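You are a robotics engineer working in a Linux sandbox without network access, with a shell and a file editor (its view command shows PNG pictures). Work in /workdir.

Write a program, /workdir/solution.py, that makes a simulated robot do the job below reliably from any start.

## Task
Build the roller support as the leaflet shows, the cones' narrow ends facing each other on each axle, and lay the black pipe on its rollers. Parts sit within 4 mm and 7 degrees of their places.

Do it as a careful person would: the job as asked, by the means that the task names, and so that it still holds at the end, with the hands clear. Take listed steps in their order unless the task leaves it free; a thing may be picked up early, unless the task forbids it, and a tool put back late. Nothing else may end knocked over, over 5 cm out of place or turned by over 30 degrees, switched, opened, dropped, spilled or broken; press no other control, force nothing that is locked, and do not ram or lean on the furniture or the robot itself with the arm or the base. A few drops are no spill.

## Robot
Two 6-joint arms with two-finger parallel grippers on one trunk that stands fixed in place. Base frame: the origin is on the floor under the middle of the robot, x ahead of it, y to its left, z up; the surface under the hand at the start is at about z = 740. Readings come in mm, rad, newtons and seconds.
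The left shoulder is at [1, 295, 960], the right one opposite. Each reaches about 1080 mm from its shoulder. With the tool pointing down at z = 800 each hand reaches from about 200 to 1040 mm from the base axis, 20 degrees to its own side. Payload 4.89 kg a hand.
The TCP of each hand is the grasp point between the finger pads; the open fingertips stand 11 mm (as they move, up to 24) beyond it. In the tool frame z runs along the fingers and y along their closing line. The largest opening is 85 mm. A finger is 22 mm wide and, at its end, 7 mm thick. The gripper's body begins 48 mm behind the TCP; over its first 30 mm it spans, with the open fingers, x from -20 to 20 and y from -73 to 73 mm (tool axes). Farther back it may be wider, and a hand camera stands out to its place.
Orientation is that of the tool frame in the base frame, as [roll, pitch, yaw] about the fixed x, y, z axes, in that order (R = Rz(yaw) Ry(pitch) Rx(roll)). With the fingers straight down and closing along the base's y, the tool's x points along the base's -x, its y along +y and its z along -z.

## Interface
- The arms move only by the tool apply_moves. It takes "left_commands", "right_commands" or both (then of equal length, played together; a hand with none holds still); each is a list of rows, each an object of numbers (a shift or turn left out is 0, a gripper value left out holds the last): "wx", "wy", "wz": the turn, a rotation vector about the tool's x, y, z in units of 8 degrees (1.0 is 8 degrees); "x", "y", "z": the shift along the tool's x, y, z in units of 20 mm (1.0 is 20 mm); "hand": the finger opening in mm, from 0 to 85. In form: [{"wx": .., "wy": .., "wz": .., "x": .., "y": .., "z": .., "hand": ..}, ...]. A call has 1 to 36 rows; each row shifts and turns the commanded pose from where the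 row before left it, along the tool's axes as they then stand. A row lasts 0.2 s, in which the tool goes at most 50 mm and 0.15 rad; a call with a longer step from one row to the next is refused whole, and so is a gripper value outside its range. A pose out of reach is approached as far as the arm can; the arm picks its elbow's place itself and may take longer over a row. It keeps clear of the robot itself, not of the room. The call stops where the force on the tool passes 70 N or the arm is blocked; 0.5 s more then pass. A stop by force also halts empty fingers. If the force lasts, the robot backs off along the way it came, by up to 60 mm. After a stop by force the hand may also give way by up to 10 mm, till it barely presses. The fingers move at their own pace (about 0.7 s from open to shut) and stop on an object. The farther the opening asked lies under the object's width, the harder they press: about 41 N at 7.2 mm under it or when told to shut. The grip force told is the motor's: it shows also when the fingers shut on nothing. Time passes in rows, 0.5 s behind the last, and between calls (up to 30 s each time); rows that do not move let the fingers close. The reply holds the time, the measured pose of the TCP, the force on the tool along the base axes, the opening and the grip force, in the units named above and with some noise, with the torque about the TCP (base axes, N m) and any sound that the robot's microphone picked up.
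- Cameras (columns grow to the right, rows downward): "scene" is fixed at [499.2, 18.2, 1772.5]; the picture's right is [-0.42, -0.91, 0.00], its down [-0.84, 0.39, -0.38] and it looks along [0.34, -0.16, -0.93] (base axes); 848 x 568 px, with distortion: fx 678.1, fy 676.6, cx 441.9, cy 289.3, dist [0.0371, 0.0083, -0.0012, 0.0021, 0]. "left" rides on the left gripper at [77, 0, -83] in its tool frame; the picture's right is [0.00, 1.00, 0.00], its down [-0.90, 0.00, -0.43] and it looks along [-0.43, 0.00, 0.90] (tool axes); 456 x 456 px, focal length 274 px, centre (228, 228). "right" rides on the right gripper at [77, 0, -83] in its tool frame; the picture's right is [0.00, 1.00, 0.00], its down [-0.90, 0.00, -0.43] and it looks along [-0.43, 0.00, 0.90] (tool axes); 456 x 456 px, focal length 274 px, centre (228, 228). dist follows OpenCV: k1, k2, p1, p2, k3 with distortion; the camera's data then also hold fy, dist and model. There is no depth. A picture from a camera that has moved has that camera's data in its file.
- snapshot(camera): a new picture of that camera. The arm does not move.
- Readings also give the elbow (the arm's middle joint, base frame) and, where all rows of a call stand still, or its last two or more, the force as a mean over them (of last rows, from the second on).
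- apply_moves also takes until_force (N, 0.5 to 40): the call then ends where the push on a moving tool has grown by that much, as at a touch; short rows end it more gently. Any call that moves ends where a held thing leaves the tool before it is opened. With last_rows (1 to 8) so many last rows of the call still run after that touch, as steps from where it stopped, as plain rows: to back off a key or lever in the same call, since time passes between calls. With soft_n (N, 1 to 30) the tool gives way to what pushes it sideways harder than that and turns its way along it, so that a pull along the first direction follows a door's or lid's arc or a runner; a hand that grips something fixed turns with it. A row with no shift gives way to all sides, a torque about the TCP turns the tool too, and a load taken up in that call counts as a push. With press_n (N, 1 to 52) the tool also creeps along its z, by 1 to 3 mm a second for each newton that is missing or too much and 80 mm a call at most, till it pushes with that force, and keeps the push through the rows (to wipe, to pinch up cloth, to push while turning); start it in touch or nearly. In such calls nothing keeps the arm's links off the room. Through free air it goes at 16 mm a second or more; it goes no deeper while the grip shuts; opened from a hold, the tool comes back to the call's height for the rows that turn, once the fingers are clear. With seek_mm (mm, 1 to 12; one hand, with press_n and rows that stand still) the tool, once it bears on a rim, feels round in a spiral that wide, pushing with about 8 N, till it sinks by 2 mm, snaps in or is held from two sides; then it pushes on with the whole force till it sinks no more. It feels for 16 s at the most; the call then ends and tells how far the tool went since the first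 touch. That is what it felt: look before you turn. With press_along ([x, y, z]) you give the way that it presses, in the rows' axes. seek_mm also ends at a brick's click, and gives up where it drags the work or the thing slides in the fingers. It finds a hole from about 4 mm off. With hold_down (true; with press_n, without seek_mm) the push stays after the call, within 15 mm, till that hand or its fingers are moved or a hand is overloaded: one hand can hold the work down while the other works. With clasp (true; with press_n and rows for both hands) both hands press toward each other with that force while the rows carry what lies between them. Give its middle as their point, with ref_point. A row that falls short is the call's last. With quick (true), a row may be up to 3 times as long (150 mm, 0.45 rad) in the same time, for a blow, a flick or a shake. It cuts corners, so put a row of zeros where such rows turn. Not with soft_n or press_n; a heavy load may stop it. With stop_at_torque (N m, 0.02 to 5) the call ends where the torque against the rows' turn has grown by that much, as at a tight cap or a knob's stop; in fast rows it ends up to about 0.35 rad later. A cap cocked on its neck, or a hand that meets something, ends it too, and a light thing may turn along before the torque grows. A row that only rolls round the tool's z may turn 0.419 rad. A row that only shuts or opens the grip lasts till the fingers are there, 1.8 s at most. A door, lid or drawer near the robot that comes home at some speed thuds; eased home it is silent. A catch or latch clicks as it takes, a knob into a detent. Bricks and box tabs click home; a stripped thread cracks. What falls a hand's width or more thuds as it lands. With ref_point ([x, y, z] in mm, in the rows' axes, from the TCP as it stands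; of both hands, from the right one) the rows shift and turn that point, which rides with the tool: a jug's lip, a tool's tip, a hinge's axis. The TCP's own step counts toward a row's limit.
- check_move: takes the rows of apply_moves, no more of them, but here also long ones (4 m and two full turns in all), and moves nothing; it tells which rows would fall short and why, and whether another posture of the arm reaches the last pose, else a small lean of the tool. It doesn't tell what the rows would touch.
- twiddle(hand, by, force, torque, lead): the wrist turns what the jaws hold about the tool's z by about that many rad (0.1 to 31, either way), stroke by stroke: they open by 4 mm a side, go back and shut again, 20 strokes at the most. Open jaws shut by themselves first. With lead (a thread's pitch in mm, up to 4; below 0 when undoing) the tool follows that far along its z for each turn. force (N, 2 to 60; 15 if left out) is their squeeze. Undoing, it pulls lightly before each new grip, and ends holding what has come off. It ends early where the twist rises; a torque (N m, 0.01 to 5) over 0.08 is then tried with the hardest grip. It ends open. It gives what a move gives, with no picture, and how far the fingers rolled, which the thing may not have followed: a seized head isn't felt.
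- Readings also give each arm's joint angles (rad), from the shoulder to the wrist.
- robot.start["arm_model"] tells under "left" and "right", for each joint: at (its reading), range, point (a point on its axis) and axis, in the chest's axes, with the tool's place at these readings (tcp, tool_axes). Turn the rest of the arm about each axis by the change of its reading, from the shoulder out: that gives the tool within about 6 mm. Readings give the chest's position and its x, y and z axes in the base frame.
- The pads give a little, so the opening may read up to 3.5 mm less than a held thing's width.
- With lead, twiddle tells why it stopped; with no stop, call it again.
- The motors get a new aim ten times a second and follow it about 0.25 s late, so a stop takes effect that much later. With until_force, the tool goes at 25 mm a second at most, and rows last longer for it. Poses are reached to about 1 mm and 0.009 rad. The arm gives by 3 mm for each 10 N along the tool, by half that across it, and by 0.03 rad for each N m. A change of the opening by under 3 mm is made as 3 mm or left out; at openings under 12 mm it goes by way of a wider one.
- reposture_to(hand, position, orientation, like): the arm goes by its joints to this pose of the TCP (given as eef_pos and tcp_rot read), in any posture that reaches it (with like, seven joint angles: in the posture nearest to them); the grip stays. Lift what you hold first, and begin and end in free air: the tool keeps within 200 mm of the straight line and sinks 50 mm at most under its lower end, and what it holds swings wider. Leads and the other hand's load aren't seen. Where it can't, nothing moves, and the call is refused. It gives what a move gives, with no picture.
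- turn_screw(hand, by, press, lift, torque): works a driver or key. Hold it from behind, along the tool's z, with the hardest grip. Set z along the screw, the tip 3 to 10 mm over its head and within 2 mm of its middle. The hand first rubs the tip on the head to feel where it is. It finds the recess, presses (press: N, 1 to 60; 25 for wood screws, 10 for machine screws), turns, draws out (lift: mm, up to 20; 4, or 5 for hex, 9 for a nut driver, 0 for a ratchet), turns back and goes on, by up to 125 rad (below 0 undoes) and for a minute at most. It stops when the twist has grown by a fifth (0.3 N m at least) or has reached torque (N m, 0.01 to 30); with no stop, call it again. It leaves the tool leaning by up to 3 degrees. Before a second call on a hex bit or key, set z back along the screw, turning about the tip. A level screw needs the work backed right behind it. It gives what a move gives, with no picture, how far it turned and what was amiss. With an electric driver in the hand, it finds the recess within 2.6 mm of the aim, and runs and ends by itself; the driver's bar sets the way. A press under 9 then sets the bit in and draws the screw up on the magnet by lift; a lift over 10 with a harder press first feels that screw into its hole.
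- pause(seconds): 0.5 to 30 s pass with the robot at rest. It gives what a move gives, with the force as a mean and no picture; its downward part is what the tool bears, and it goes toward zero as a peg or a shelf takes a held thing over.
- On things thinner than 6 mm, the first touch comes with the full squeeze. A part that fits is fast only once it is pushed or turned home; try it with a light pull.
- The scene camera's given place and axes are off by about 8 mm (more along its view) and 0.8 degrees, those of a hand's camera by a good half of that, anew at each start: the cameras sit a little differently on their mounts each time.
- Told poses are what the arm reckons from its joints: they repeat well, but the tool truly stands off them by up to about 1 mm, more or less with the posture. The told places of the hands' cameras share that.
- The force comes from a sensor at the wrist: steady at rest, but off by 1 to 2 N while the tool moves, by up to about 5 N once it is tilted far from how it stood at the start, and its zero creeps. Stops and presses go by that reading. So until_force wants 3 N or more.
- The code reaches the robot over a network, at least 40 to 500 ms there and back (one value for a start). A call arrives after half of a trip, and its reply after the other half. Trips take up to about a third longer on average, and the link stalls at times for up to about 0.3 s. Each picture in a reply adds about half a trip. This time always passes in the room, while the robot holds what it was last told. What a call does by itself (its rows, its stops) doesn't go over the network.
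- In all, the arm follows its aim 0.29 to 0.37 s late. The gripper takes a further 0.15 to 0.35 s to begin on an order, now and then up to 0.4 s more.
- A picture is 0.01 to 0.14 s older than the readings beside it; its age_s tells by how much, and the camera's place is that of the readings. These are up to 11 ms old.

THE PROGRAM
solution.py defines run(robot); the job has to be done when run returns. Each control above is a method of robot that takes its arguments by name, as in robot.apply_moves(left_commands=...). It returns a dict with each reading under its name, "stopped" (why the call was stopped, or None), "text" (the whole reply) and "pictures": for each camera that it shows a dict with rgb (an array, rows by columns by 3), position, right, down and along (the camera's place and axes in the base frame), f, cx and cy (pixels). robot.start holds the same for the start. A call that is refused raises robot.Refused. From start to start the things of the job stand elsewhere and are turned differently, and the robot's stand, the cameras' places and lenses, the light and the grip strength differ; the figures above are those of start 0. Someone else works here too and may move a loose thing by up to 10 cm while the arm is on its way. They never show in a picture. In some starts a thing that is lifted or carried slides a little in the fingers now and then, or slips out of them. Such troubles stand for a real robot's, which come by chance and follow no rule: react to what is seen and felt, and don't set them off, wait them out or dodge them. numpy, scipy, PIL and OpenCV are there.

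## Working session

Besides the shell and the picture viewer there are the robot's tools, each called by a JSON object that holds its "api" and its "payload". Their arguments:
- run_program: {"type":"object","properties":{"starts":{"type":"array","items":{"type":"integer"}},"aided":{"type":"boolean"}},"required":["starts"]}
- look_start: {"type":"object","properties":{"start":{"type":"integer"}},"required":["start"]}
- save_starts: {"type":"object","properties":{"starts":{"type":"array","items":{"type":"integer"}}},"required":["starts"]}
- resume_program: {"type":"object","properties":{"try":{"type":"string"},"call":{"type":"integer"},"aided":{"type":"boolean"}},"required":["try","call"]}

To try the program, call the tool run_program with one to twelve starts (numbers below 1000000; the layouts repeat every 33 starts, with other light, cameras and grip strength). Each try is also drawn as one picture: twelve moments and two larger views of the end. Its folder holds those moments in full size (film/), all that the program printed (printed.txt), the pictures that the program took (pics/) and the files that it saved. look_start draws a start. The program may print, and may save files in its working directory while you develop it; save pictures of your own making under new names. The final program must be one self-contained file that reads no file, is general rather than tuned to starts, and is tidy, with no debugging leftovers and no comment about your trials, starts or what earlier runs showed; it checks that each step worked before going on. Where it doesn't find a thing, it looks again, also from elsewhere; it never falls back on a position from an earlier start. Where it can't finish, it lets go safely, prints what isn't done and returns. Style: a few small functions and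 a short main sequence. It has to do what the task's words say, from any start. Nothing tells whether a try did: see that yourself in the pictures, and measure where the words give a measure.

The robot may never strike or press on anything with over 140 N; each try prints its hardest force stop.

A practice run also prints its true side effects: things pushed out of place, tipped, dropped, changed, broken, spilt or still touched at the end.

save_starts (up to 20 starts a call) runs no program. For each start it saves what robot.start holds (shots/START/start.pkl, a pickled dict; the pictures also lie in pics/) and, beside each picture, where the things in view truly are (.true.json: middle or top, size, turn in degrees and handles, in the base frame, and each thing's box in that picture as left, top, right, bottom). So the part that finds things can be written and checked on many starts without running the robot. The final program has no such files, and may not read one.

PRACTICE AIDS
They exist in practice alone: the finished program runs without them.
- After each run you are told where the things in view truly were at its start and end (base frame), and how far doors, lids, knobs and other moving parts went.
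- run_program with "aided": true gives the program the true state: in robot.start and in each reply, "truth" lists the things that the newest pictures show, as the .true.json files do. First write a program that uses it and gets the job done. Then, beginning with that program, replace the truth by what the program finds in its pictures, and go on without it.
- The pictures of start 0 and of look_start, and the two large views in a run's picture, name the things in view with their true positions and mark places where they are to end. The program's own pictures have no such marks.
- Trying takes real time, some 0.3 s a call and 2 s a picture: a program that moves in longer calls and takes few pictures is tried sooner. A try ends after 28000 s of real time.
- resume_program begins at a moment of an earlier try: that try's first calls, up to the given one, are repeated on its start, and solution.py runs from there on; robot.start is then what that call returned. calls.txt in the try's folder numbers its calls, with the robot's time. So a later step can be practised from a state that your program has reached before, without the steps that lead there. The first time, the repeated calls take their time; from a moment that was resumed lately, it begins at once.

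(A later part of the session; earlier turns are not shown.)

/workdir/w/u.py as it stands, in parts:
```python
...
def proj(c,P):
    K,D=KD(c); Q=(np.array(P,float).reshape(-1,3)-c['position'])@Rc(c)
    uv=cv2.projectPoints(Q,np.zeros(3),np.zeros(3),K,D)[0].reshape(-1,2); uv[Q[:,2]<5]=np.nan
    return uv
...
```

View /workdir/w/m0.png

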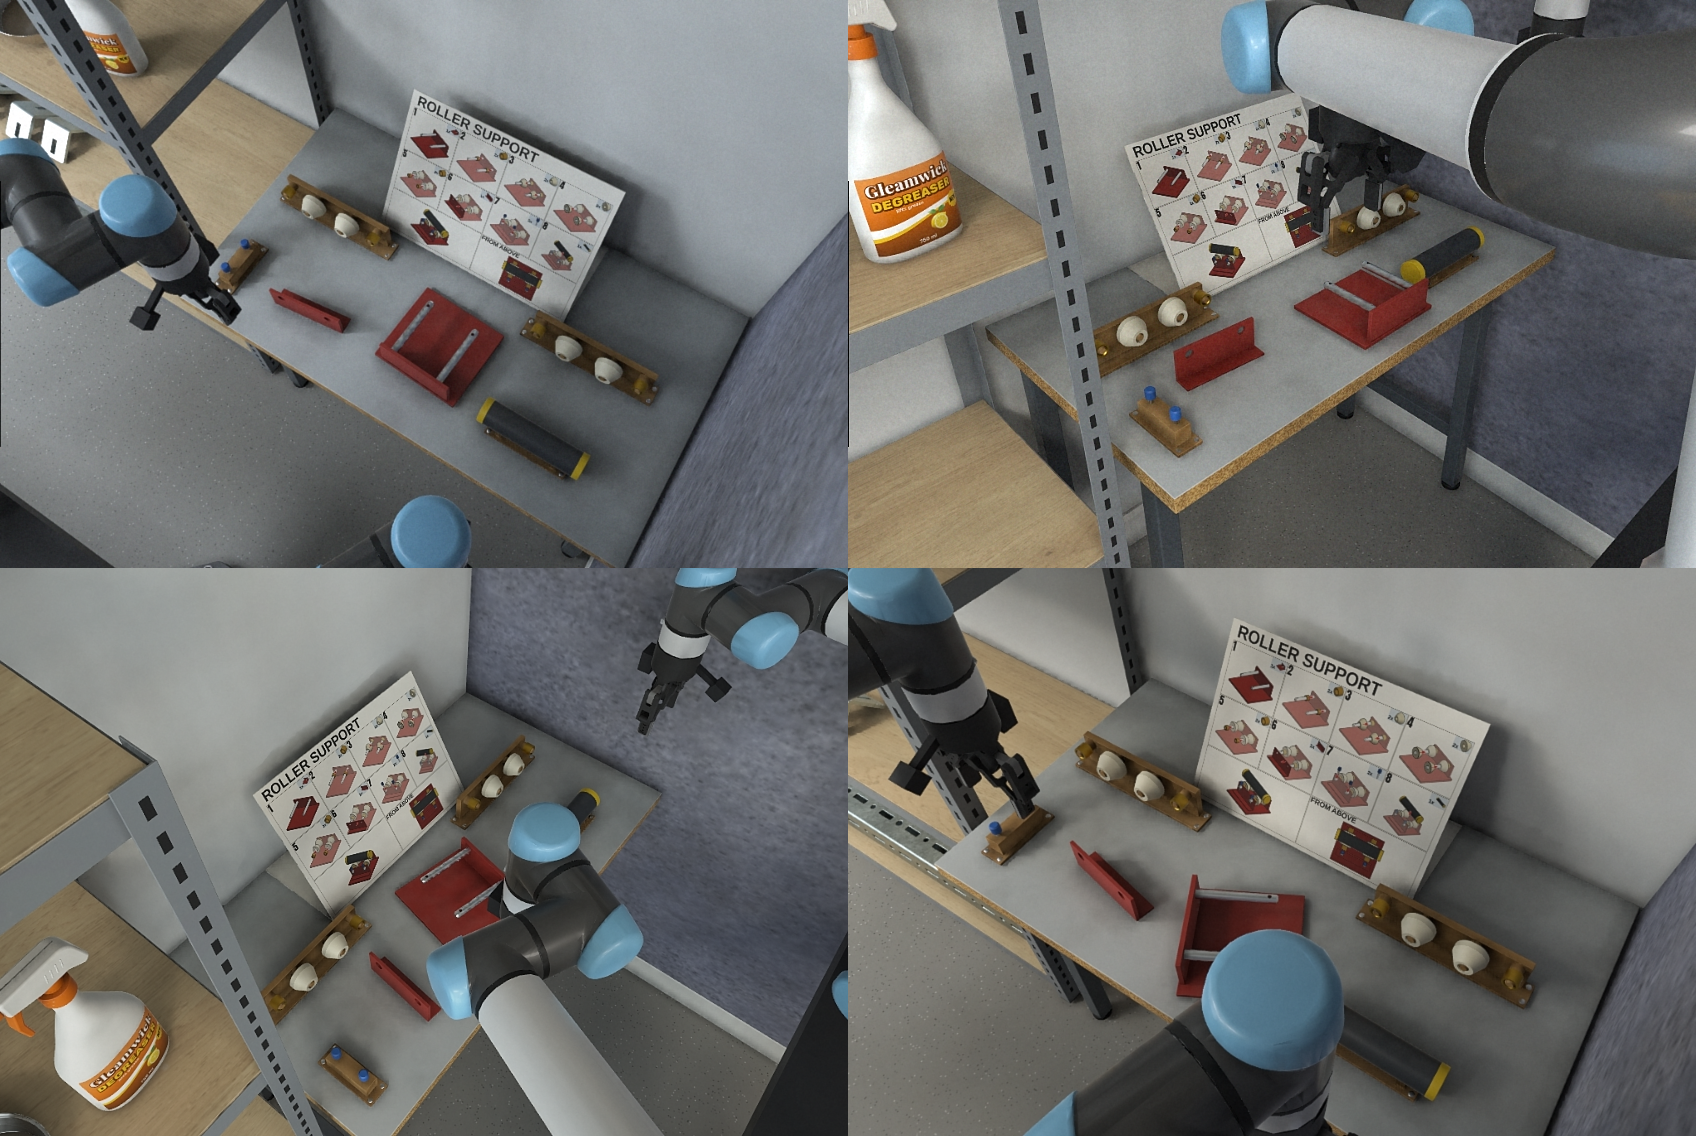

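```bash
cd /workdir; cat > w/base.py <<'EOF'
import numpy as np, cv2, pickle, time
from scipy.spatial.transform import Rotation as Rot
np.set_printoptions(precision=2,suppress=True,linewidth=170)
X,Y,Z=np.eye(3)
DOWN=np.diag([-1.,1,-1])
def unit(v): return np.asarray(v,float)/np.linalg.norm(v)
def turn(axis,deg): return Rot.from_rotvec(np.radians(deg)*np.asarray(axis,float)).as_matrix()
def tool(yaw=0,pitch=0,roll=0):
    return turn(Z,yaw)@turn(X,roll)@turn(Y,-pitch)@DOWN
def links(hand,p,R):
    s=1 if hand=='left' else -1
    base=np.array([60,420.*s,960]); z=R[:,2]
    w3=p-242*z; d=w3-base; r=np.hypot(d[0],d[1])
    h=np.arctan2(d[1],d[0])+s*np.arcsin(134/r)
    u=np.array([np.cos(h),np.sin(h),0]); n=np.cross(Z,u)
    a=unit(np.cross(z,n)); w2=w3-100*a; w1=w2+127*s*n
    e=np.array([(w1-base)@u,w1[2]-base[2]]); L=np.linalg.norm(e)
    up=np.arctan2(e[1],e[0])+np.arccos(np.clip((425**2+L*L-392**2)/(850*L),-1,1))
    el=base+425*(np.cos(up)*u+np.sin(up)*Z)-7*s*n
    roll=np.degrees(np.arctan2(np.cross(a,-R[:,0])@z,-a@R[:,0]))
    segs=[(el,w1,50),(w1+20*s*n,w2,48),(w2-20*a,w3,48),(w3-20*z,p-100*z,48),(p-63*z-55*R[:,1],p-63*z+55*R[:,1],22),(p+R@[85,0,-95],p+R@[40,0,-130],24)]
    P=np.vstack([np.c_[np.linspace(A,B,12),np.full(12,r_)] for A,B,r_ in segs])
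    return P,817-L,roll,(el,w1,w2,w3)
def clearance(hand,p,R,off):
    P,slack,roll,_=links(hand,np.array(p,float),R); Q=P[:,:3]-off; r=P[:,3]
    shelf=np.hypot(np.maximum(680-Q[:,0],0),np.maximum(338-Q[:,1],0))-r
    wall=Q[:,1]+648-r; back=1140-Q[:,0]-r
    lf=np.maximum(np.maximum((950-Q[:,0])*.856+(Q[:,2]-740)*.517,np.abs(Q[:,1]+140)-215),Q[:,2]-995)-r
    return dict(shelf=shelf.min().round(),wall=wall.min().round(),back=back.min().round(),leaf=lf.min().round(),low=(Q[:,2]-r).min().round(),slack=round(slack),roll=round(roll))
class Bot:
    def __init__(s,robot):
        s.r=robot; s.last=robot.start; s.n=0; s.log=[]
    def pose(s,h):
        return np.array(s.last[h+'_eef_pos'],float),Rot.from_euler('xyz',s.last[h+'_tcp_rot']).as_matrix()
    def go(s,h,*way,grip=None,step=40,still=0,**kw):
        p,R=s.pose(h); rows=[]
        for q,Q in way:
            q=p if q is None else np.array(q,float); Q=R if Q is None else Q
            w=Rot.from_matrix(R.T@Q).as_rotvec()
            n=int(max(1,np.ceil(np.linalg.norm(q-p)/step),np.ceil(np.linalg.norm(w)/.14)))
            for i in range(n):
                d=R.T@(q-p)/n/20; ww=w/n/np.radians(8)
                rows.append(dict(zip(('x','y','z','wx','wy','wz'),map(float,np.r_[d,ww]))))
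                R=R@Rot.from_rotvec(w/n).as_matrix()
            p=q
        rows+=[{'x':0.} for _ in range(still)]
        if grip is not None: rows[0]['hand']=float(grip)
        for i in range(0,len(rows),36):
            t=time.time()
            s.last=s.r.apply_moves(**{h+'_commands':rows[i:i+36]},**kw)
            if s.last['stopped']: print('STOP',s.last['stopped']); break
        a,A=s.pose(h)
        print(h,len(rows),'t',s.last['time_s'],'at',a,'err',a-p,np.degrees(Rot.from_matrix(A@R.T).as_rotvec()),'F',s.last[h+'_force'],'T',s.last[h+'_ft_torque'],'w',s.last[h+'_grip_width'],s.last[h+'_grasp_force'],list(s.last.get('pictures',{})))
        return s.last
    def snap(s,c,name):
        r=s.r.snapshot(camera=c); pic=r['pictures'][c]
        d={k:v for k,v in s.last.items() if k!='pictures'}; d.update({k:v for k,v in r.items() if k!='pictures'}); d['pic']=pic; d['cam']=c
        pickle.dump(d,open(f'v_{name}.pkl','wb')); cv2.imwrite(f'v_{name}.png',pic['rgb'][...,::-1])
        return r
def look_at(target,dist,R):
    return np.array(target,float)-R@(np.array([77,0,-83.])+dist*np.array([-.43,0,.903]))
EOF
cd w; python3 -c "
from base import *
print(links('left',np.array([559.6,37.1,1030.8]),DOWN)[1:]); print(links('right',np.array([611.4,-484.8,1039.5]),DOWN)[1:])
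for off in [(0,0,0),(50,-50,0),(0,50,0),(0,-100,0),(50,0,0),(50,-100,0),(50,50,0)]:
  print('OFF',off)
  for h,p in [('left',(888,247)),('left',(881,185)),('left',(881,105)),('left',(888,43)),('right',(888,-323)),('right',(881,-385)),('right',(881,-465)),('right',(888,-527))]:
    best=None
    for pitch in range(0,50,5):
      for roll in range(-70,71,5):
        c=clearance(h,np.array([*p,794])+off,tool(0,pitch,roll),off)
        if min(c['shelf'],c['wall'],c['leaf'])>=25 and c['slack']>12:
          k=pitch*1.5+abs(roll)
          if best is None or k<best[0]: best=(k,pitch,roll,{a:int(b) for a,b in c.items()})
    print(h,p,best and best[1:])
"
```

```text
(np.float64(214.42612338918923), np.float64(-25.17568118179058), (array([ 177.98,  356.81, 1363.44]), array([ 523.12,  194.58, 1272.8 ]), array([ 469.1 ,   79.64, 1272.8 ]), array([ 559.6,   37.1, 1272.8])))
(np.float64(273.0413217143972), np.float64(-20.669237528655284), (array([ 118.2 , -434.48, 1380.8 ]), array([ 473.01, -568.33, 1281.5 ]), array([ 517.84, -449.5 , 1281.5 ]), array([ 611.4, -484.8, 1281.5])))
OFF (0, 0, 0)
left (888, 247) (0, 45, {'shelf': 27, 'wall': 662, 'back': 204, 'leaf': 67, 'low': 778, 'slack': 27, 'roll': -19})
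left (881, 185) (0, 25, {'shelf': 26, 'wall': 674, 'back': 211, 'leaf': 82, 'low': 806, 'slack': 36, 'roll': -15})
left (881, 105) (0, 10, {'shelf': 38, 'wall': 660, 'back': 211, 'leaf': 90, 'low': 824, 'slack': 28, 'roll': -15})
left (888, 43) (0, 0, {'shelf': 49, 'wall': 614, 'back': 204, 'leaf': 85, 'low': 835, 'slack': 14, 'roll': -16})
right (888, -323) (0, 0, {'shelf': 584, 'wall': 135, 'back': 204, 'leaf': 85, 'low': 835, 'slack': 90, 'roll': -3})
right (881, -385) (0, 0, {'shelf': 646, 'wall': 81, 'back': 211, 'leaf': 91, 'low': 835, 'slack': 102, 'roll': -7})
right (881, -465) (0, -5, {'shelf': 711, 'wall': 31, 'back': 211, 'leaf': 90, 'low': 830, 'slack': 103, 'roll': -11})
right (888, -527) (0, -20, {'shelf': 711, 'wall': 30, 'back': 204, 'leaf': 80, 'low': 812, 'slack': 97, 'roll': -12})
OFF (50, -50, 0)
left (888, 247) (15, 45, {'shelf': 27, 'wall': 668, 'back': 230, 'leaf': 75, 'low': 776, 'slack': 24, 'roll': -9})
left (881, 185) (15, 30, {'shelf': 38, 'wall': 658, 'back': 237, 'leaf': 92, 'low': 797, 'slack': 23, 'roll': -12})
left (881, 105) (15, 5, {'shelf': 25, 'wall': 671, 'back': 237, 'leaf': 108, 'low': 828, 'slack': 28, 'roll': -15})
left (888, 43) (20, 0, {'shelf': 60, 'wall': 614, 'back': 238, 'leaf': 108, 'low': 830, 'slack': 18, 'roll': -19})
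right (888, -323) (0, 0, {'shelf': 584, 'wall': 141, 'back': 204, 'leaf': 85, 'low': 835, 'slack': 44, 'roll': -6})
right (881, -385) (0, 0, {'shelf': 646, 'wall': 87, 'back': 211, 'leaf': 91, 'low': 835, 'slack': 52, 'roll': -10})
right (881, -465) (0, -5, {'shelf': 706, 'wall': 37, 'back': 211, 'leaf': 90, 'low': 830, 'slack': 50, 'roll': -14})
right (888, -527) (0, -20, {'shelf': 706, 'wall': 36, 'back': 204, 'leaf': 80, 'low': 812, 'slack': 44, 'roll': -14})
OFF (0, 50, 0)
left (888, 247) (0, 40, {'shelf': 32, 'wall': 679, 'back': 204, 'leaf': 67, 'low': 785, 'slack': 52, 'roll': -13})
left (881, 185) (0, 25, {'shelf': 38, 'wall': 674, 'back': 211, 'leaf': 82, 'low': 806, 'slack': 55, 'roll': -11})
left (881, 105) (0, 5, {'shelf': 37, 'wall': 671, 'back': 211, 'leaf': 90, 'low': 830, 'slack': 54, 'roll': -10})
left (888, 43) (0, 0, {'shelf': 64, 'wall': 614, 'back': 204, 'leaf': 85, 'low': 835, 'slack': 33, 'roll': -13})
right (888, -323) (0, 0, {'shelf': 584, 'wall': 128, 'back': 204, 'leaf': 85, 'low': 835, 'slack': 83, 'roll': 1})
right (881, -385) (0, 0, {'shelf': 646, 'wall': 74, 'back': 211, 'leaf': 91, 'low': 835, 'slack': 99, 'roll': -3})
right (881, -465) (0, -10, {'shelf': 700, 'wall': 41, 'back': 211, 'leaf': 90, 'low': 824, 'slack': 102, 'roll': -6})
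right (888, -527) (0, -25, {'shelf': 702, 'wall': 40, 'back': 204, 'leaf': 76, 'low': 806, 'slack': 97, 'roll': -7})
OFF (0, -100, 0)
left (888, 247) (15, 55, {'shelf': 28, 'wall': 640, 'back': 230, 'leaf': 69, 'low': 762, 'slack': 31, 'roll': -18})
left (881, 185) (10, 35, {'shelf': 31, 'wall': 637, 'back': 228, 'leaf': 84, 'low': 791, 'slack': 15, 'roll': -21})
left (881, 105) (15, 15, {'shelf': 37, 'wall': 640, 'back': 237, 'leaf': 102, 'low': 817, 'slack': 30, 'roll': -20})
left (888, 43) (15, 0, {'shelf': 37, 'wall': 614, 'back': 230, 'leaf': 104, 'low': 833, 'slack': 21, 'roll': -23})
right (888, -323) (0, 0, {'shelf': 584, 'wall': 149, 'back': 204, 'leaf': 85, 'low': 835, 'slack': 96, 'roll': -10})
right (881, -385) (0, 0, {'shelf': 646, 'wall': 96, 'back': 211, 'leaf': 91, 'low': 835, 'slack': 100, 'roll': -14})
right (881, -465) (0, 0, {'shelf': 715, 'wall': 29, 'back': 211, 'leaf': 91, 'low': 835, 'slack': 90, 'roll': -19})
right (888, -527) (0, -15, {'shelf': 715, 'wall': 29, 'back': 204, 'leaf': 83, 'low': 819, 'slack': 84, 'roll': -20})
OFF (50, 0, 0)
left (888, 247) (10, 40, {'shelf': 26, 'wall': 681, 'back': 221, 'leaf': 75, 'low': 784, 'slack': 30, 'roll': -8})
left (881, 185) (10, 25, {'shelf': 33, 'wall': 676, 'back': 228, 'leaf': 91, 'low': 805, 'slack': 31, 'roll': -10})
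left (881, 105) (10, 5, {'shelf': 34, 'wall': 671, 'back': 228, 'leaf': 104, 'low': 829, 'slack': 30, 'roll': -12})
left (888, 43) (10, -5, {'shelf': 47, 'wall': 620, 'back': 221, 'leaf': 98, 'low': 829, 'slack': 15, 'roll': -15})
right (888, -323) (0, 0, {'shelf': 584, 'wall': 134, 'back': 204, 'leaf': 85, 'low': 835, 'slack': 40, 'roll': -2})
right (881, -385) (0, 0, {'shelf': 646, 'wall': 80, 'back': 211, 'leaf': 91, 'low': 835, 'slack': 52, 'roll': -7})
right (881, -465) (0, -5, {'shelf': 712, 'wall': 30, 'back': 211, 'leaf': 90, 'low': 830, 'slack': 52, 'roll': -10})
right (888, -527) (0, -20, {'shelf': 713, 'wall': 29, 'back': 204, 'leaf': 80, 'low': 812, 'slack': 47, 'roll': -11})
OFF (50, -100, 0)
left (888, 247) (20, 50, {'shelf': 26, 'wall': 658, 'back': 238, 'leaf': 75, 'low': 768, 'slack': 13, 'roll': -9})
left (881, 185) (20, 30, {'shelf': 29, 'wall': 662, 'back': 245, 'leaf': 96, 'low': 796, 'slack': 18, 'roll': -13})
left (881, 105) (20, 10, {'shelf': 34, 'wall': 662, 'back': 245, 'leaf': 109, 'low': 821, 'slack': 13, 'roll': -18})
left (888, 43) (25, -5, {'shelf': 39, 'wall': 619, 'back': 246, 'leaf': 109, 'low': 820, 'slack': 17, 'roll': -22})
right (888, -323) (0, 0, {'shelf': 584, 'wall': 147, 'back': 204, 'leaf': 85, 'low': 835, 'slack': 46, 'roll': -9})
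right (881, -385) (0, 0, {'shelf': 646, 'wall': 94, 'back': 211, 'leaf': 91, 'low': 835, 'slack': 50, 'roll': -13})
right (881, -465) (0, 0, {'shelf': 718, 'wall': 27, 'back': 211, 'leaf': 91, 'low': 835, 'slack': 41, 'roll': -18})
right (888, -527) (0, -15, {'shelf': 717, 'wall': 27, 'back': 204, 'leaf': 83, 'low': 819, 'slack': 35, 'roll': -19})
OFF (50, 50, 0)
left (888, 247) (5, 40, {'shelf': 36, 'wall': 679, 'back': 213, 'leaf': 70, 'low': 785, 'slack': 26, 'roll': -8})
left (881, 185) (0, 20, {'shelf': 26, 'wall': 695, 'back': 211, 'leaf': 86, 'low': 812, 'slack': 13, 'roll': -9})
left (881, 105) (5, 0, {'shelf': 25, 'wall': 676, 'back': 220, 'leaf': 98, 'low': 835, 'slack': 34, 'roll': -9})
left (888, 43) (5, -5, {'shelf': 56, 'wall': 620, 'back': 213, 'leaf': 92, 'low': 830, 'slack': 14, 'roll': -12})
right (888, -323) (0, 0, {'shelf': 584, 'wall': 129, 'back': 204, 'leaf': 85, 'low': 835, 'slack': 33, 'roll': 1})
right (881, -385) (0, 0, {'shelf': 646, 'wall': 74, 'back': 211, 'leaf': 91, 'low': 835, 'slack': 48, 'roll': -3})
right (881, -465) (0, -10, {'shelf': 701, 'wall': 41, 'back': 211, 'leaf': 90, 'low': 824, 'slack': 52, 'roll': -6})
right (888, -527) (0, -25, {'shelf': 703, 'wall': 39, 'back': 204, 'leaf': 76, 'low': 806, 'slack': 46, 'roll': -6})
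```

```bash
cd /workdir; cat > w/e1.py <<'EOF'
def run(robot):
    b=Bot(robot)
    def see(h,name,t,d,R,grip=None):
        p=look_at(t,d,R); c=clearance(h,p,R,np.zeros(3)); print(name,p,{k:int(v) for k,v in c.items()})
        if min(c['shelf'],c['wall'],c['leaf'])<20 or c['slack']<5 or p[2]<835: print('skip'); return
        t0=time.time(); r=b.go(h,(p,R),grip=grip,still=1); t1=time.time(); b.snap(h,name); 
    print(b.go('left',((450,200,1030),DOWN))['text'])
    see('right','c1',(796,-180,770),300,tool(0,-25))
    see('right','c2',(796,-180,770),220,tool(22,-20))
    see('right','c3',(796,-180,770),220,tool(112,-20))
    see('right','c4',(796,-180,770),220,tool(-68,-20))
    see('right','c5',(780,-240,790),150,tool(22,-20))
    see('right','c6',(780,-240,790),170,tool(22,20))
    b.go('right',((700,-300,950),DOWN))
    see('right','r1',(885,-355,794),165,tool(0,-20))
    see('right','r2',(885,-355,794),190,tool(0,20))
    see('right','r3',(885,-355,794),160,tool(-90,0))
    see('right','r4',(885,-355,794),160,tool(-170,0))
    b.go('right',((700,-300,950),tool(-80)))
    see('right','p1',(716,-400,770),230,tool(0,-10))
    see('right','l1',(1020,-230,860),260,tool(0,30))
    see('right','l2',(1000,-200,820),220,tool(0,30))
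    b.go('right',((550,-400,1000),DOWN))
    see('left','k1',(755,119,770),200,tool(36,0,0))
    see('left','k2',(755,119,770),200,tool(-54,0,0))
    b.go('left',((600,100,950),DOWN))
    see('left','k3',(755,119,770),180,tool(126,0,-20))
    b.go('left',((600,100,950),DOWN))
    see('left','n1',(720,250,790),170,tool(0,0,30))
    see('left','n2',(800,200,790),260,tool(0,10,10))
    b.go('left',((600,100,950),DOWN))
    see('left','l3',(1020,-40,860),280,tool(-10,35))
    b.go('left',((450,200,1000),DOWN))
EOF
cat w/base.py w/e1.py > solution.py
```

```text
(no output)
```

{"api": "run_program", "payload": {"starts": [0], "aided": true}}

```text
start 0: the program ran to its end; ended at 63 s after 36 calls; force stops 0; side effects: none; picture: runs/005_start0/film.png
truly, at the start (base frame, mm): roller chair middle [796.0, -180.0, 774.0], turned -68.0 degrees; spacer sleeve middle [888.0, 247.0, 794.0], turned -90.0 degrees; cone roller middle [881.0, 185.0, 794.0], turned -90.0 degrees; cone roller middle [881.0, 105.0, 794.0], turned -90.0 degrees; spacer sleeve middle [888.0, 43.0, 794.0], turned -90.0 degrees; linch pin middle [690.0, 250.0, 774.0], turned -90.0 degrees; spacer sleeve middle [888.0, -323.0, 794.0], turned -90.0 degrees; cone roller middle [881.0, -385.0, 794.0], turned -90.0 degrees; cone roller middle [881.0, -465.0, 794.0], turned -90.0 degrees; spacer sleeve middle [888.0, -527.0, 794.0], turned -90.0 degrees; linch pin middle [750.0, 250.0, 774.0], turned -90.0 degrees; front cheek middle [755.0, 119.0, 769.0], turned 126.0 degrees; heating pipe middle [716.0, -410.0, 770.0], turned -180.0 degrees
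truly, at the end (base frame, mm): roller chair middle [796.0, -180.0, 774.0], turned -68.0 degrees; spacer sleeve middle [888.0, 247.0, 794.0], turned -90.0 degrees; cone roller middle [881.0, 185.0, 794.0], turned -90.0 degrees; cone roller middle [881.0, 105.0, 794.0], turned -90.0 degrees; spacer sleeve middle [888.0, 43.0, 794.0], turned -90.0 degrees; linch pin middle [690.0, 250.0, 774.0], turned -90.0 degrees; spacer sleeve middle [888.0, -323.0, 794.0], turned -90.0 degrees; cone roller middle [881.0, -385.0, 794.0], turned -90.0 degrees; cone roller middle [881.0, -465.0, 794.0], turned -90.0 degrees; spacer sleeve middle [888.0, -527.0, 794.0], turned -90.0 degrees; linch pin middle [750.0, 250.0, 774.0], turned -90.0 degrees; front cheek middle [755.0, 119.0, 769.0], turned 126.0 degrees; heating pipe middle [716.0, -410.0, 770.0], turned -180.0 degrees
'low': 937, 'slack': 199, 'roll': -9}
right 12 t 36.0 at [ 715.6 -399.8  896.7] err [-0.48  0.2   0.1 ] [ 0.2  -0.03  0.06] F [0.3, 0.0, -0.9] T [0.02, 0.1, 0.02] w 85.1 0.0 []
l1 [ 913.97 -230.    974.05] {'shelf': 491, 'wall': 207, 'back': 228, 'leaf': 185, 'low': 990, 'slack': 136, 'roll': 4}
right 8 t 38.4 at [ 914.5 -230.2  973.7] err [ 0.53 -0.2  -0.35] [-0.08 -0.02 -0.25] F [0.1, -0.2, 0.8] T [-0.04, 0.04, 0.02] w 85.1 0.0 []
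l2 [ 926.93 -200.    911.36] {'shelf': 461, 'wall': 222, 'back': 215, 'leaf': 142, 'low': 927, 'slack': 129, 'roll': 6}
right 3 t 39.9 at [ 926.7 -200.2  911.5] err [-0.23 -0.2   0.14] [-0.03 -0.08  0.36] F [0.4, -0.3, 0.4] T [-0.03, 0.06, 0.04] w 85.1 0.0 []
right 11 t 43.0 at [ 549.5 -398.6 1000.2] err [-0.5  1.4  0.2] [-0.02 -0.23 -0.03] F [0.1, -0.5, 0.1] T [0.04, 0.03, 0.01] w 85.1 0.1 []
k1 [747.72 113.71 867.6 ] {'shelf': 10, 'wall': 688, 'back': 338, 'leaf': 222, 'low': 909, 'slack': 159, 'roll': -50}
skip
k2 [749.71 126.28 867.6 ] {'shelf': -2, 'wall': 720, 'back': 324, 'leaf': 210, 'low': 909, 'slack': 162, 'roll': 41}
skip
left 5 t 44.8 at [600.3 100.1 950.5] err [0.3 0.1 0.5] [ 0.09  0.11 -0.03] F [-0.3, -0.2, -0.2] T [-0.01, -0.02, 0.0] w 85.1 0.1 []
k3 [733.23 102.69 844.74] {'shelf': 77, 'wall': 639, 'back': 359, 'leaf': 237, 'low': 863, 'slack': 213, 'roll': -145}
left 17 t 48.9 at [733.8 102.9 845.1] err [0.57 0.21 0.36] [-0.11 -0.05  0.2 ] F [-0.3, 0.7, 0.5] T [-0.09, 0.0, -0.03] w 85.1 0.0 []
left 16 t 53.0 at [599.3 100.4 949.8] err [-0.7  0.4 -0.2] [-0.09 -0.29 -0.21] F [0.1, -0.4, -0.3] T [0.09, 0.03, -0.03] w 85.1 0.1 []
n1 [723.9  214.75 851.06] {'shelf': 29, 'wall': 684, 'back': 368, 'leaf': 243, 'low': 856, 'slack': 178, 'roll': -18}
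left 6 t 55.0 at [723.5 215.6 851.5] err [-0.4   0.85  0.44] [-0.11  0.11  0.03] F [-0.1, 0.0, -1.0] T [0.1, 0.03, -0.05] w 85.1 0.0 []
n2 [739.37 175.09 931.25] {'shelf': 12, 'wall': 730, 'back': 370, 'leaf': 293, 'low': 961, 'slack': 200, 'roll': -11}
skip
left 5 t 56.9 at [600.4  99.  949.5] err [ 0.4 -1.  -0.5] [ 0.32 -0.   -0.21] F [0.0, -0.3, -0.6] T [0.03, 0.04, -0.03] w 85.1 0.0 []
l3 [889.05 -16.91 974.23] {'shelf': 105, 'wall': 561, 'back': 255, 'leaf': 200, 'low': 979, 'slack': 88, 'roll': -9}
left 9 t 59.4 at [889.5 -14.4 974.3] err [0.45 2.51 0.07] [-0.09 -0.11  0.35] F [-1.1, 1.7, 0.5] T [-0.14, -0.09, -0.1] w 85.1 0.1 []
left 13 t 62.9 at [ 449.5  199.3 1000. ] err [-0.5 -0.7  0. ] [-0.21 -0.23 -0.09] F [-0.5, 0.0, -0.3] T [0.02, -0.05, -0.01] w 85.1 0.0 []
```

```bash
cd /workdir; ls runs/005_start0 | tr '\n' ' '; head -c 1800 runs/005_start0/printed.txt; cat > w/mont.py <<'EOF'
import sys,cv2,numpy as np
def mont(fs,cols,scale=1,out='/workdir/w/m0.png',crop=None):
    ims=[]
    for f in fs:
        im=cv2.imread(f) if isinstance(f,str) else f
        if crop: im=im[crop[1]:crop[3],crop[0]:crop[2]]
        im=cv2.resize(im,None,fx=scale,fy=scale,interpolation=cv2.INTER_CUBIC if scale>1 else cv2.INTER_AREA)
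        if isinstance(f,str): cv2.putText(im,f.split('/')[-1][:-4],(4,16),0,.5,(0,255,255),1)
        ims.append(im)
    H=max(i.shape[0] for i in ims);W=max(i.shape[1] for i in ims)
    ims=[cv2.copyMakeBorder(i,0,H-i.shape[0],0,W-i.shape[1],0) for i in ims]
    while len(ims)%cols: ims.append(ims[0]*0)
    cv2.imwrite(out,np.vstack([np.hstack(ims[i:i+cols]) for i in range(0,len(ims),cols)]))
if __name__=='__main__': mont(sys.argv[3:],int(sys.argv[1]),float(sys.argv[2]))
EOF
cd runs/005_start0; python3 ../../w/mont.py 3 1.3 v_c?.png; cp ../../w/m0.png ../../w/m1.png;  python3 ../../w/mont.py 3 1.3 v_r?.png v_k3.png v_n1.png
```

```text
calls.txt film film.png pics printed.txt solution.py v_c2.pkl v_c2.png v_c3.pkl v_c3.png v_c4.pkl v_c4.png v_c5.pkl v_c5.png v_c6.pkl v_c6.png v_k3.pkl v_k3.png v_l1.pkl v_l1.png v_l2.pkl v_l2.png v_l3.pkl v_l3.png v_n1.pkl v_n1.png v_p1.pkl v_p1.png v_r2.pkl v_r2.png v_r3.pkl v_r3.png v_r4.pkl v_r4.png left 5 t 1.8 at [ 449.8  199.9 1029.2] err [-0.2 -0.1 -0.8] [-0.21 -0.11  0.03] F [0.2, -0.1, 0.2] T [0.01, 0.02, 0.01] w 85.1 0.1 []
time_s: 1.8
left_eef_pos: [449.8, 199.9, 1029.2]
left_tcp_rot: [-3.138, 0.002, -3.141]
left_force: [0.2, -0.1, 0.2]
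left_ft_torque: [0.01, 0.02, 0.01]
left_grip_width: 85.1
left_grasp_force: 0.1
left_joint angles: [0.209, -0.117, 0.0, 1.976, 1.861, 1.567, 0.208]
left_elbow: [10.0, 423.1, 1381.8]
right_eef_pos: [611.4, -484.9, 1039.5]
right_tcp_rot: [-3.142, 0.0, 3.142]
right_force: [0.0, -0.3, 0.7]
right_ft_torque: [0.0, 0.02, 0.02]
right_grip_width: 85.1
right_grasp_force: 0.1
right_joint angles: [-0.361, 0.14, 0.0, 1.686, 1.827, 1.571, -0.361]
right_elbow: [117.9, -433.9, 1381.1]
left joints allow a turn about the tool's z of: [3.142, -2.793]
chest position: [-0.0, 0.0, 959.9]
chest axes: [[1.0, 0.0001, 0.0], [-0.0001, 1.0, 0.0], [0.0, 0.0, 1.0]]
c1 [ 828.28 -180.    962.27] {'shelf': 441, 'wall': 233, 'back': 153, 'leaf': 182, 'low': 997, 'slack': -27, 'roll': 6}
skip
c2 [ 817.34 -171.38  884.7 ] {'shelf': 428, 'wall': 250, 'back': 192, 'leaf': 162, 'low': 922, 'slack': 20, 'roll': -12}
right 12 t 4.9 at [ 817.6 -171.5  884.9] err [ 0.26 -0.12  0.2 ] [ 0.05 -0.04 -0.15] F [0.6, -0.1, -0.8] T [0.0, 0.14, 0.01] w 85.1 0.1 []
c3 [ 787.38 -158.66  884.7 ] {'shelf': 366, 'wall': 267, 'back': 288, 'leaf': 186, 'low': 922, 'slack': 138, 'roll': -96}
right 13 t 8.4 at [ 786.9 -159.2  884.1] err [-0.48 -0.54 -0.6 ] [-0.18  0.14  0.09] F [1.5, 0.2, 0.1] T [-0.02, 0.19, -0.09] w 85.1 0.1 []
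c4 [ 804.62 -201.34  884.7 ] {'shelf': 471, 'wall': 174, 'back': 254, 'leaf': 157, 'low': 922, 'slack': 119, 'roll': 67}
right 24 t 11.3 at [ 794.3 -174.3  884.2] err [-10.32  27.04  -0.5 ] [  -0.12   -0.19 -107.94] F [-0.1, -0.3, 0.0] T [-0.02, -0.03, 0.02] w
```

View /workdir/w/m1.png

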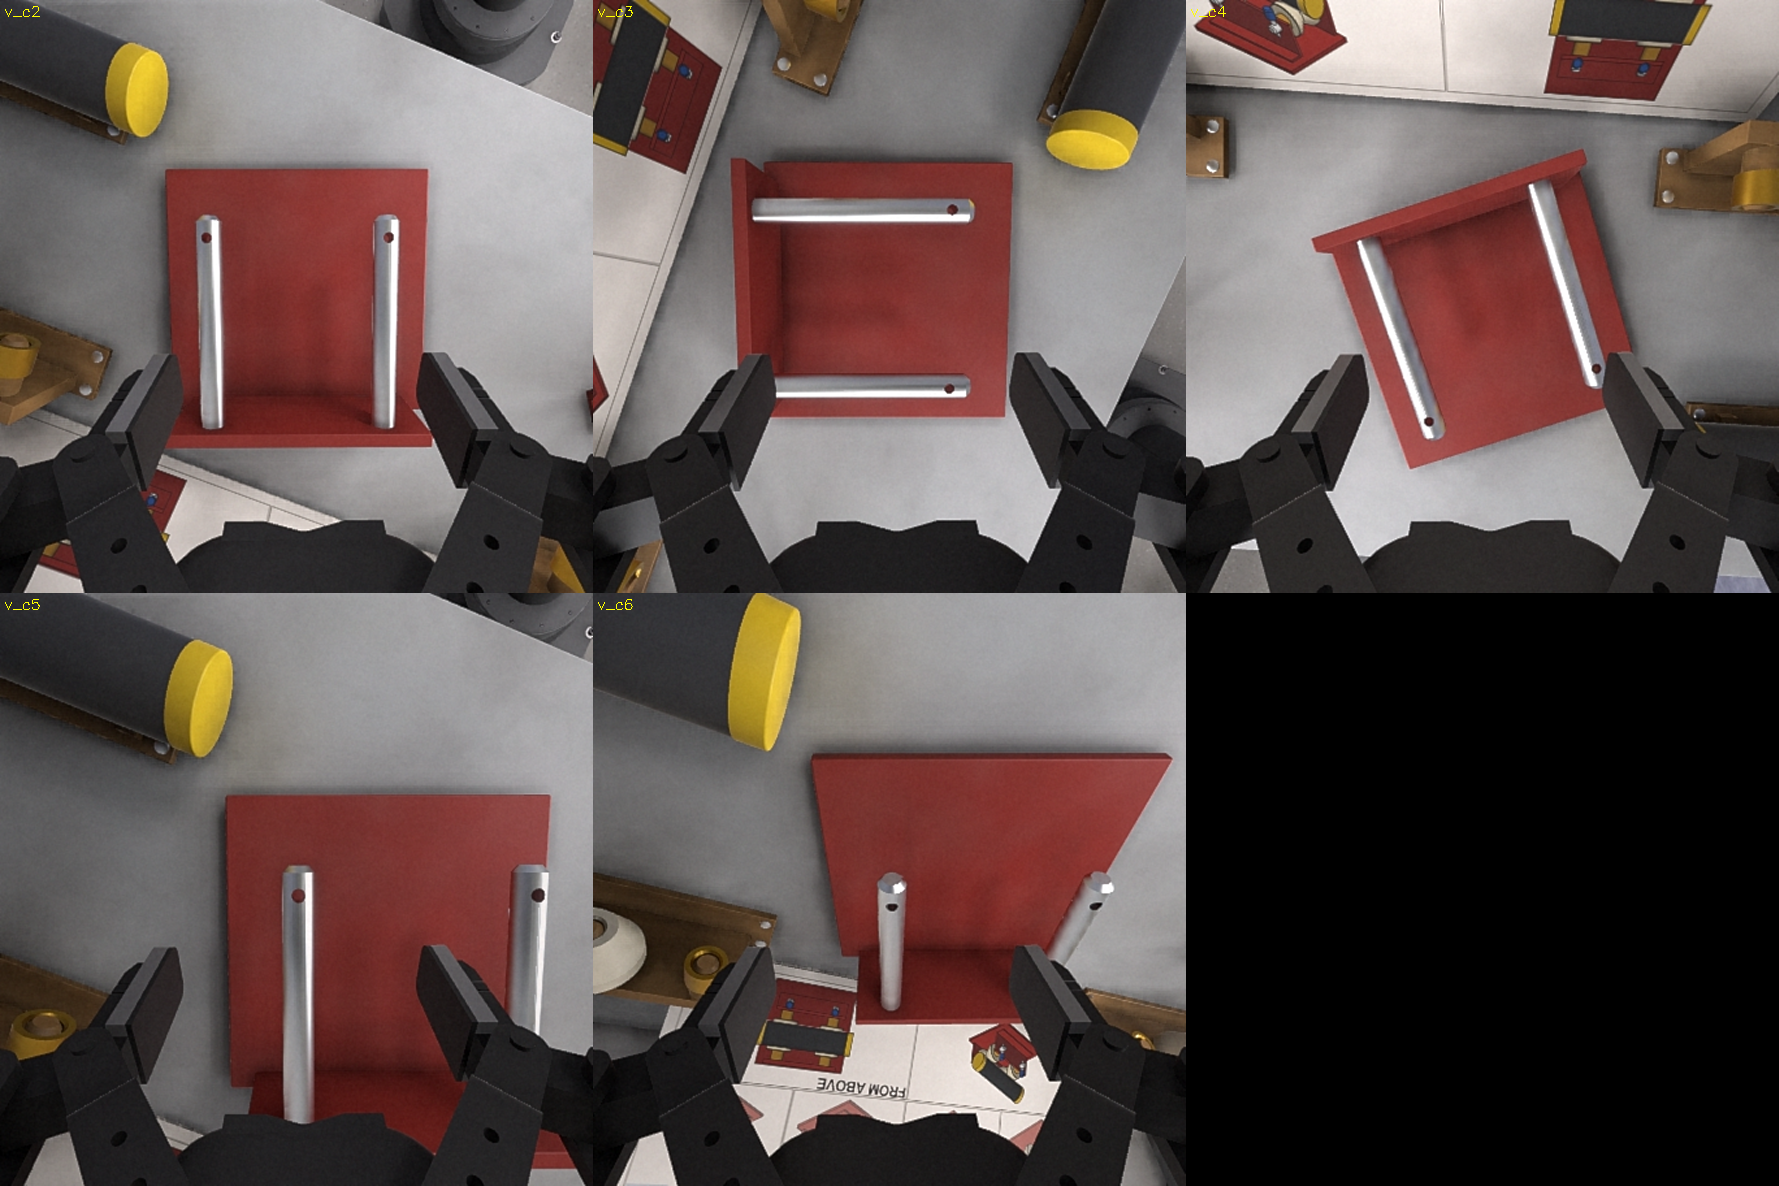

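View /workdir/w/m0.png

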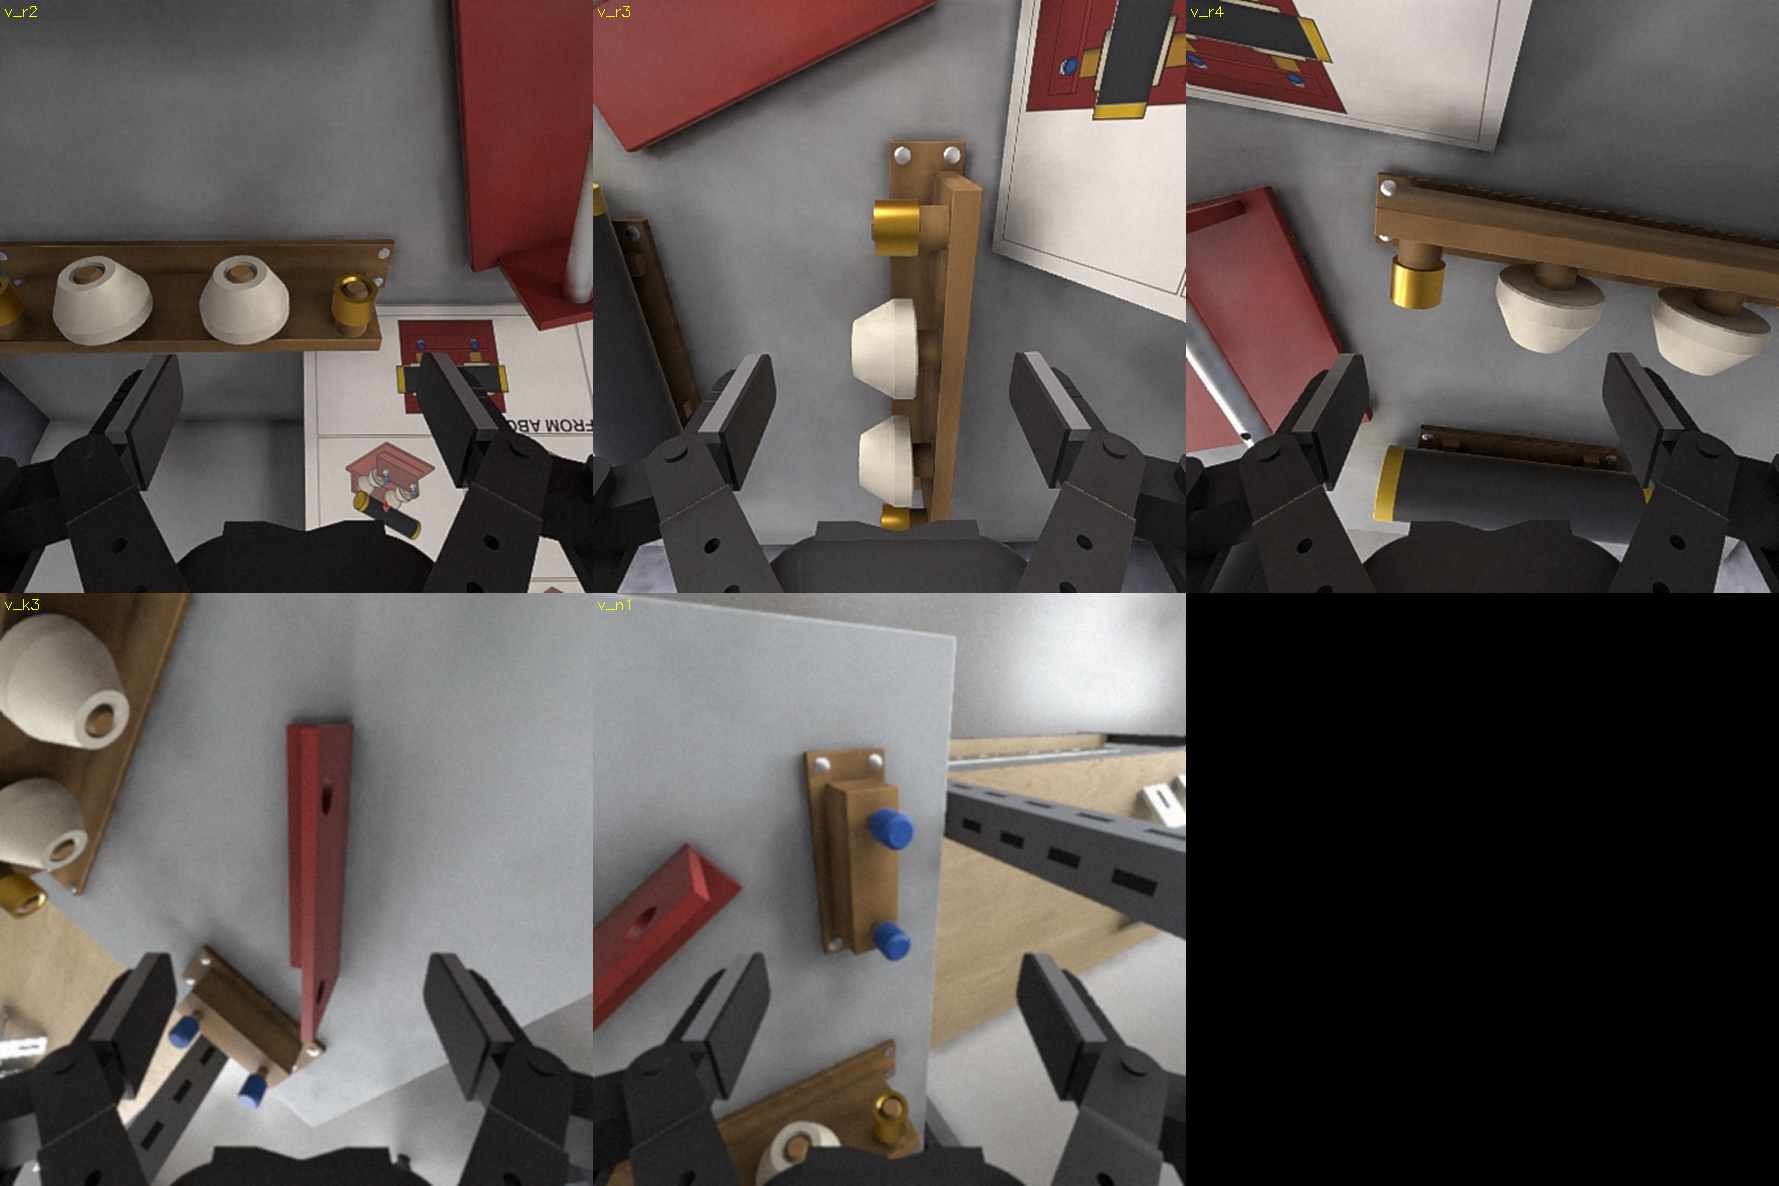

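```bash
cd /workdir/runs/005_start0; python3 -c "
import sys; sys.path.insert(0,'/workdir/w')
from mont import *
from u import *
import pickle
out=[]
for n in ['l1','l2','l3']:
    c=pickle.load(open(f'v_{n}.pkl','rb'))['pic']
    o=np.array([950,75,740.]);e1=np.array([0,-430,0.]);e2=np.array([153,0,253.])
    uv=proj(c,[o+e2,o+e1+e2,o+e1,o])
    a,b=np.meshgrid(np.linspace(0,1,1100),np.linspace(1,0,760))
    P=o+a[...,None]*e1+b[...,None]*e2
    uv=proj(c,P).reshape(760,1100,2).astype(np.float32)
    out.append(cv2.remap(c['rgb'][...,::-1].copy(),uv[...,0],uv[...,1],cv2.INTER_CUBIC))
cv2.imwrite('/workdir/w/m0.png',np.hstack([out[2][:,:560],out[0][:,500:]]))
cv2.imwrite('/workdir/w/m1.png',cv2.resize(out[1][480:,200:1000],None,fx=1.5,fy=1.5))
"
```

```text
(no output)
```

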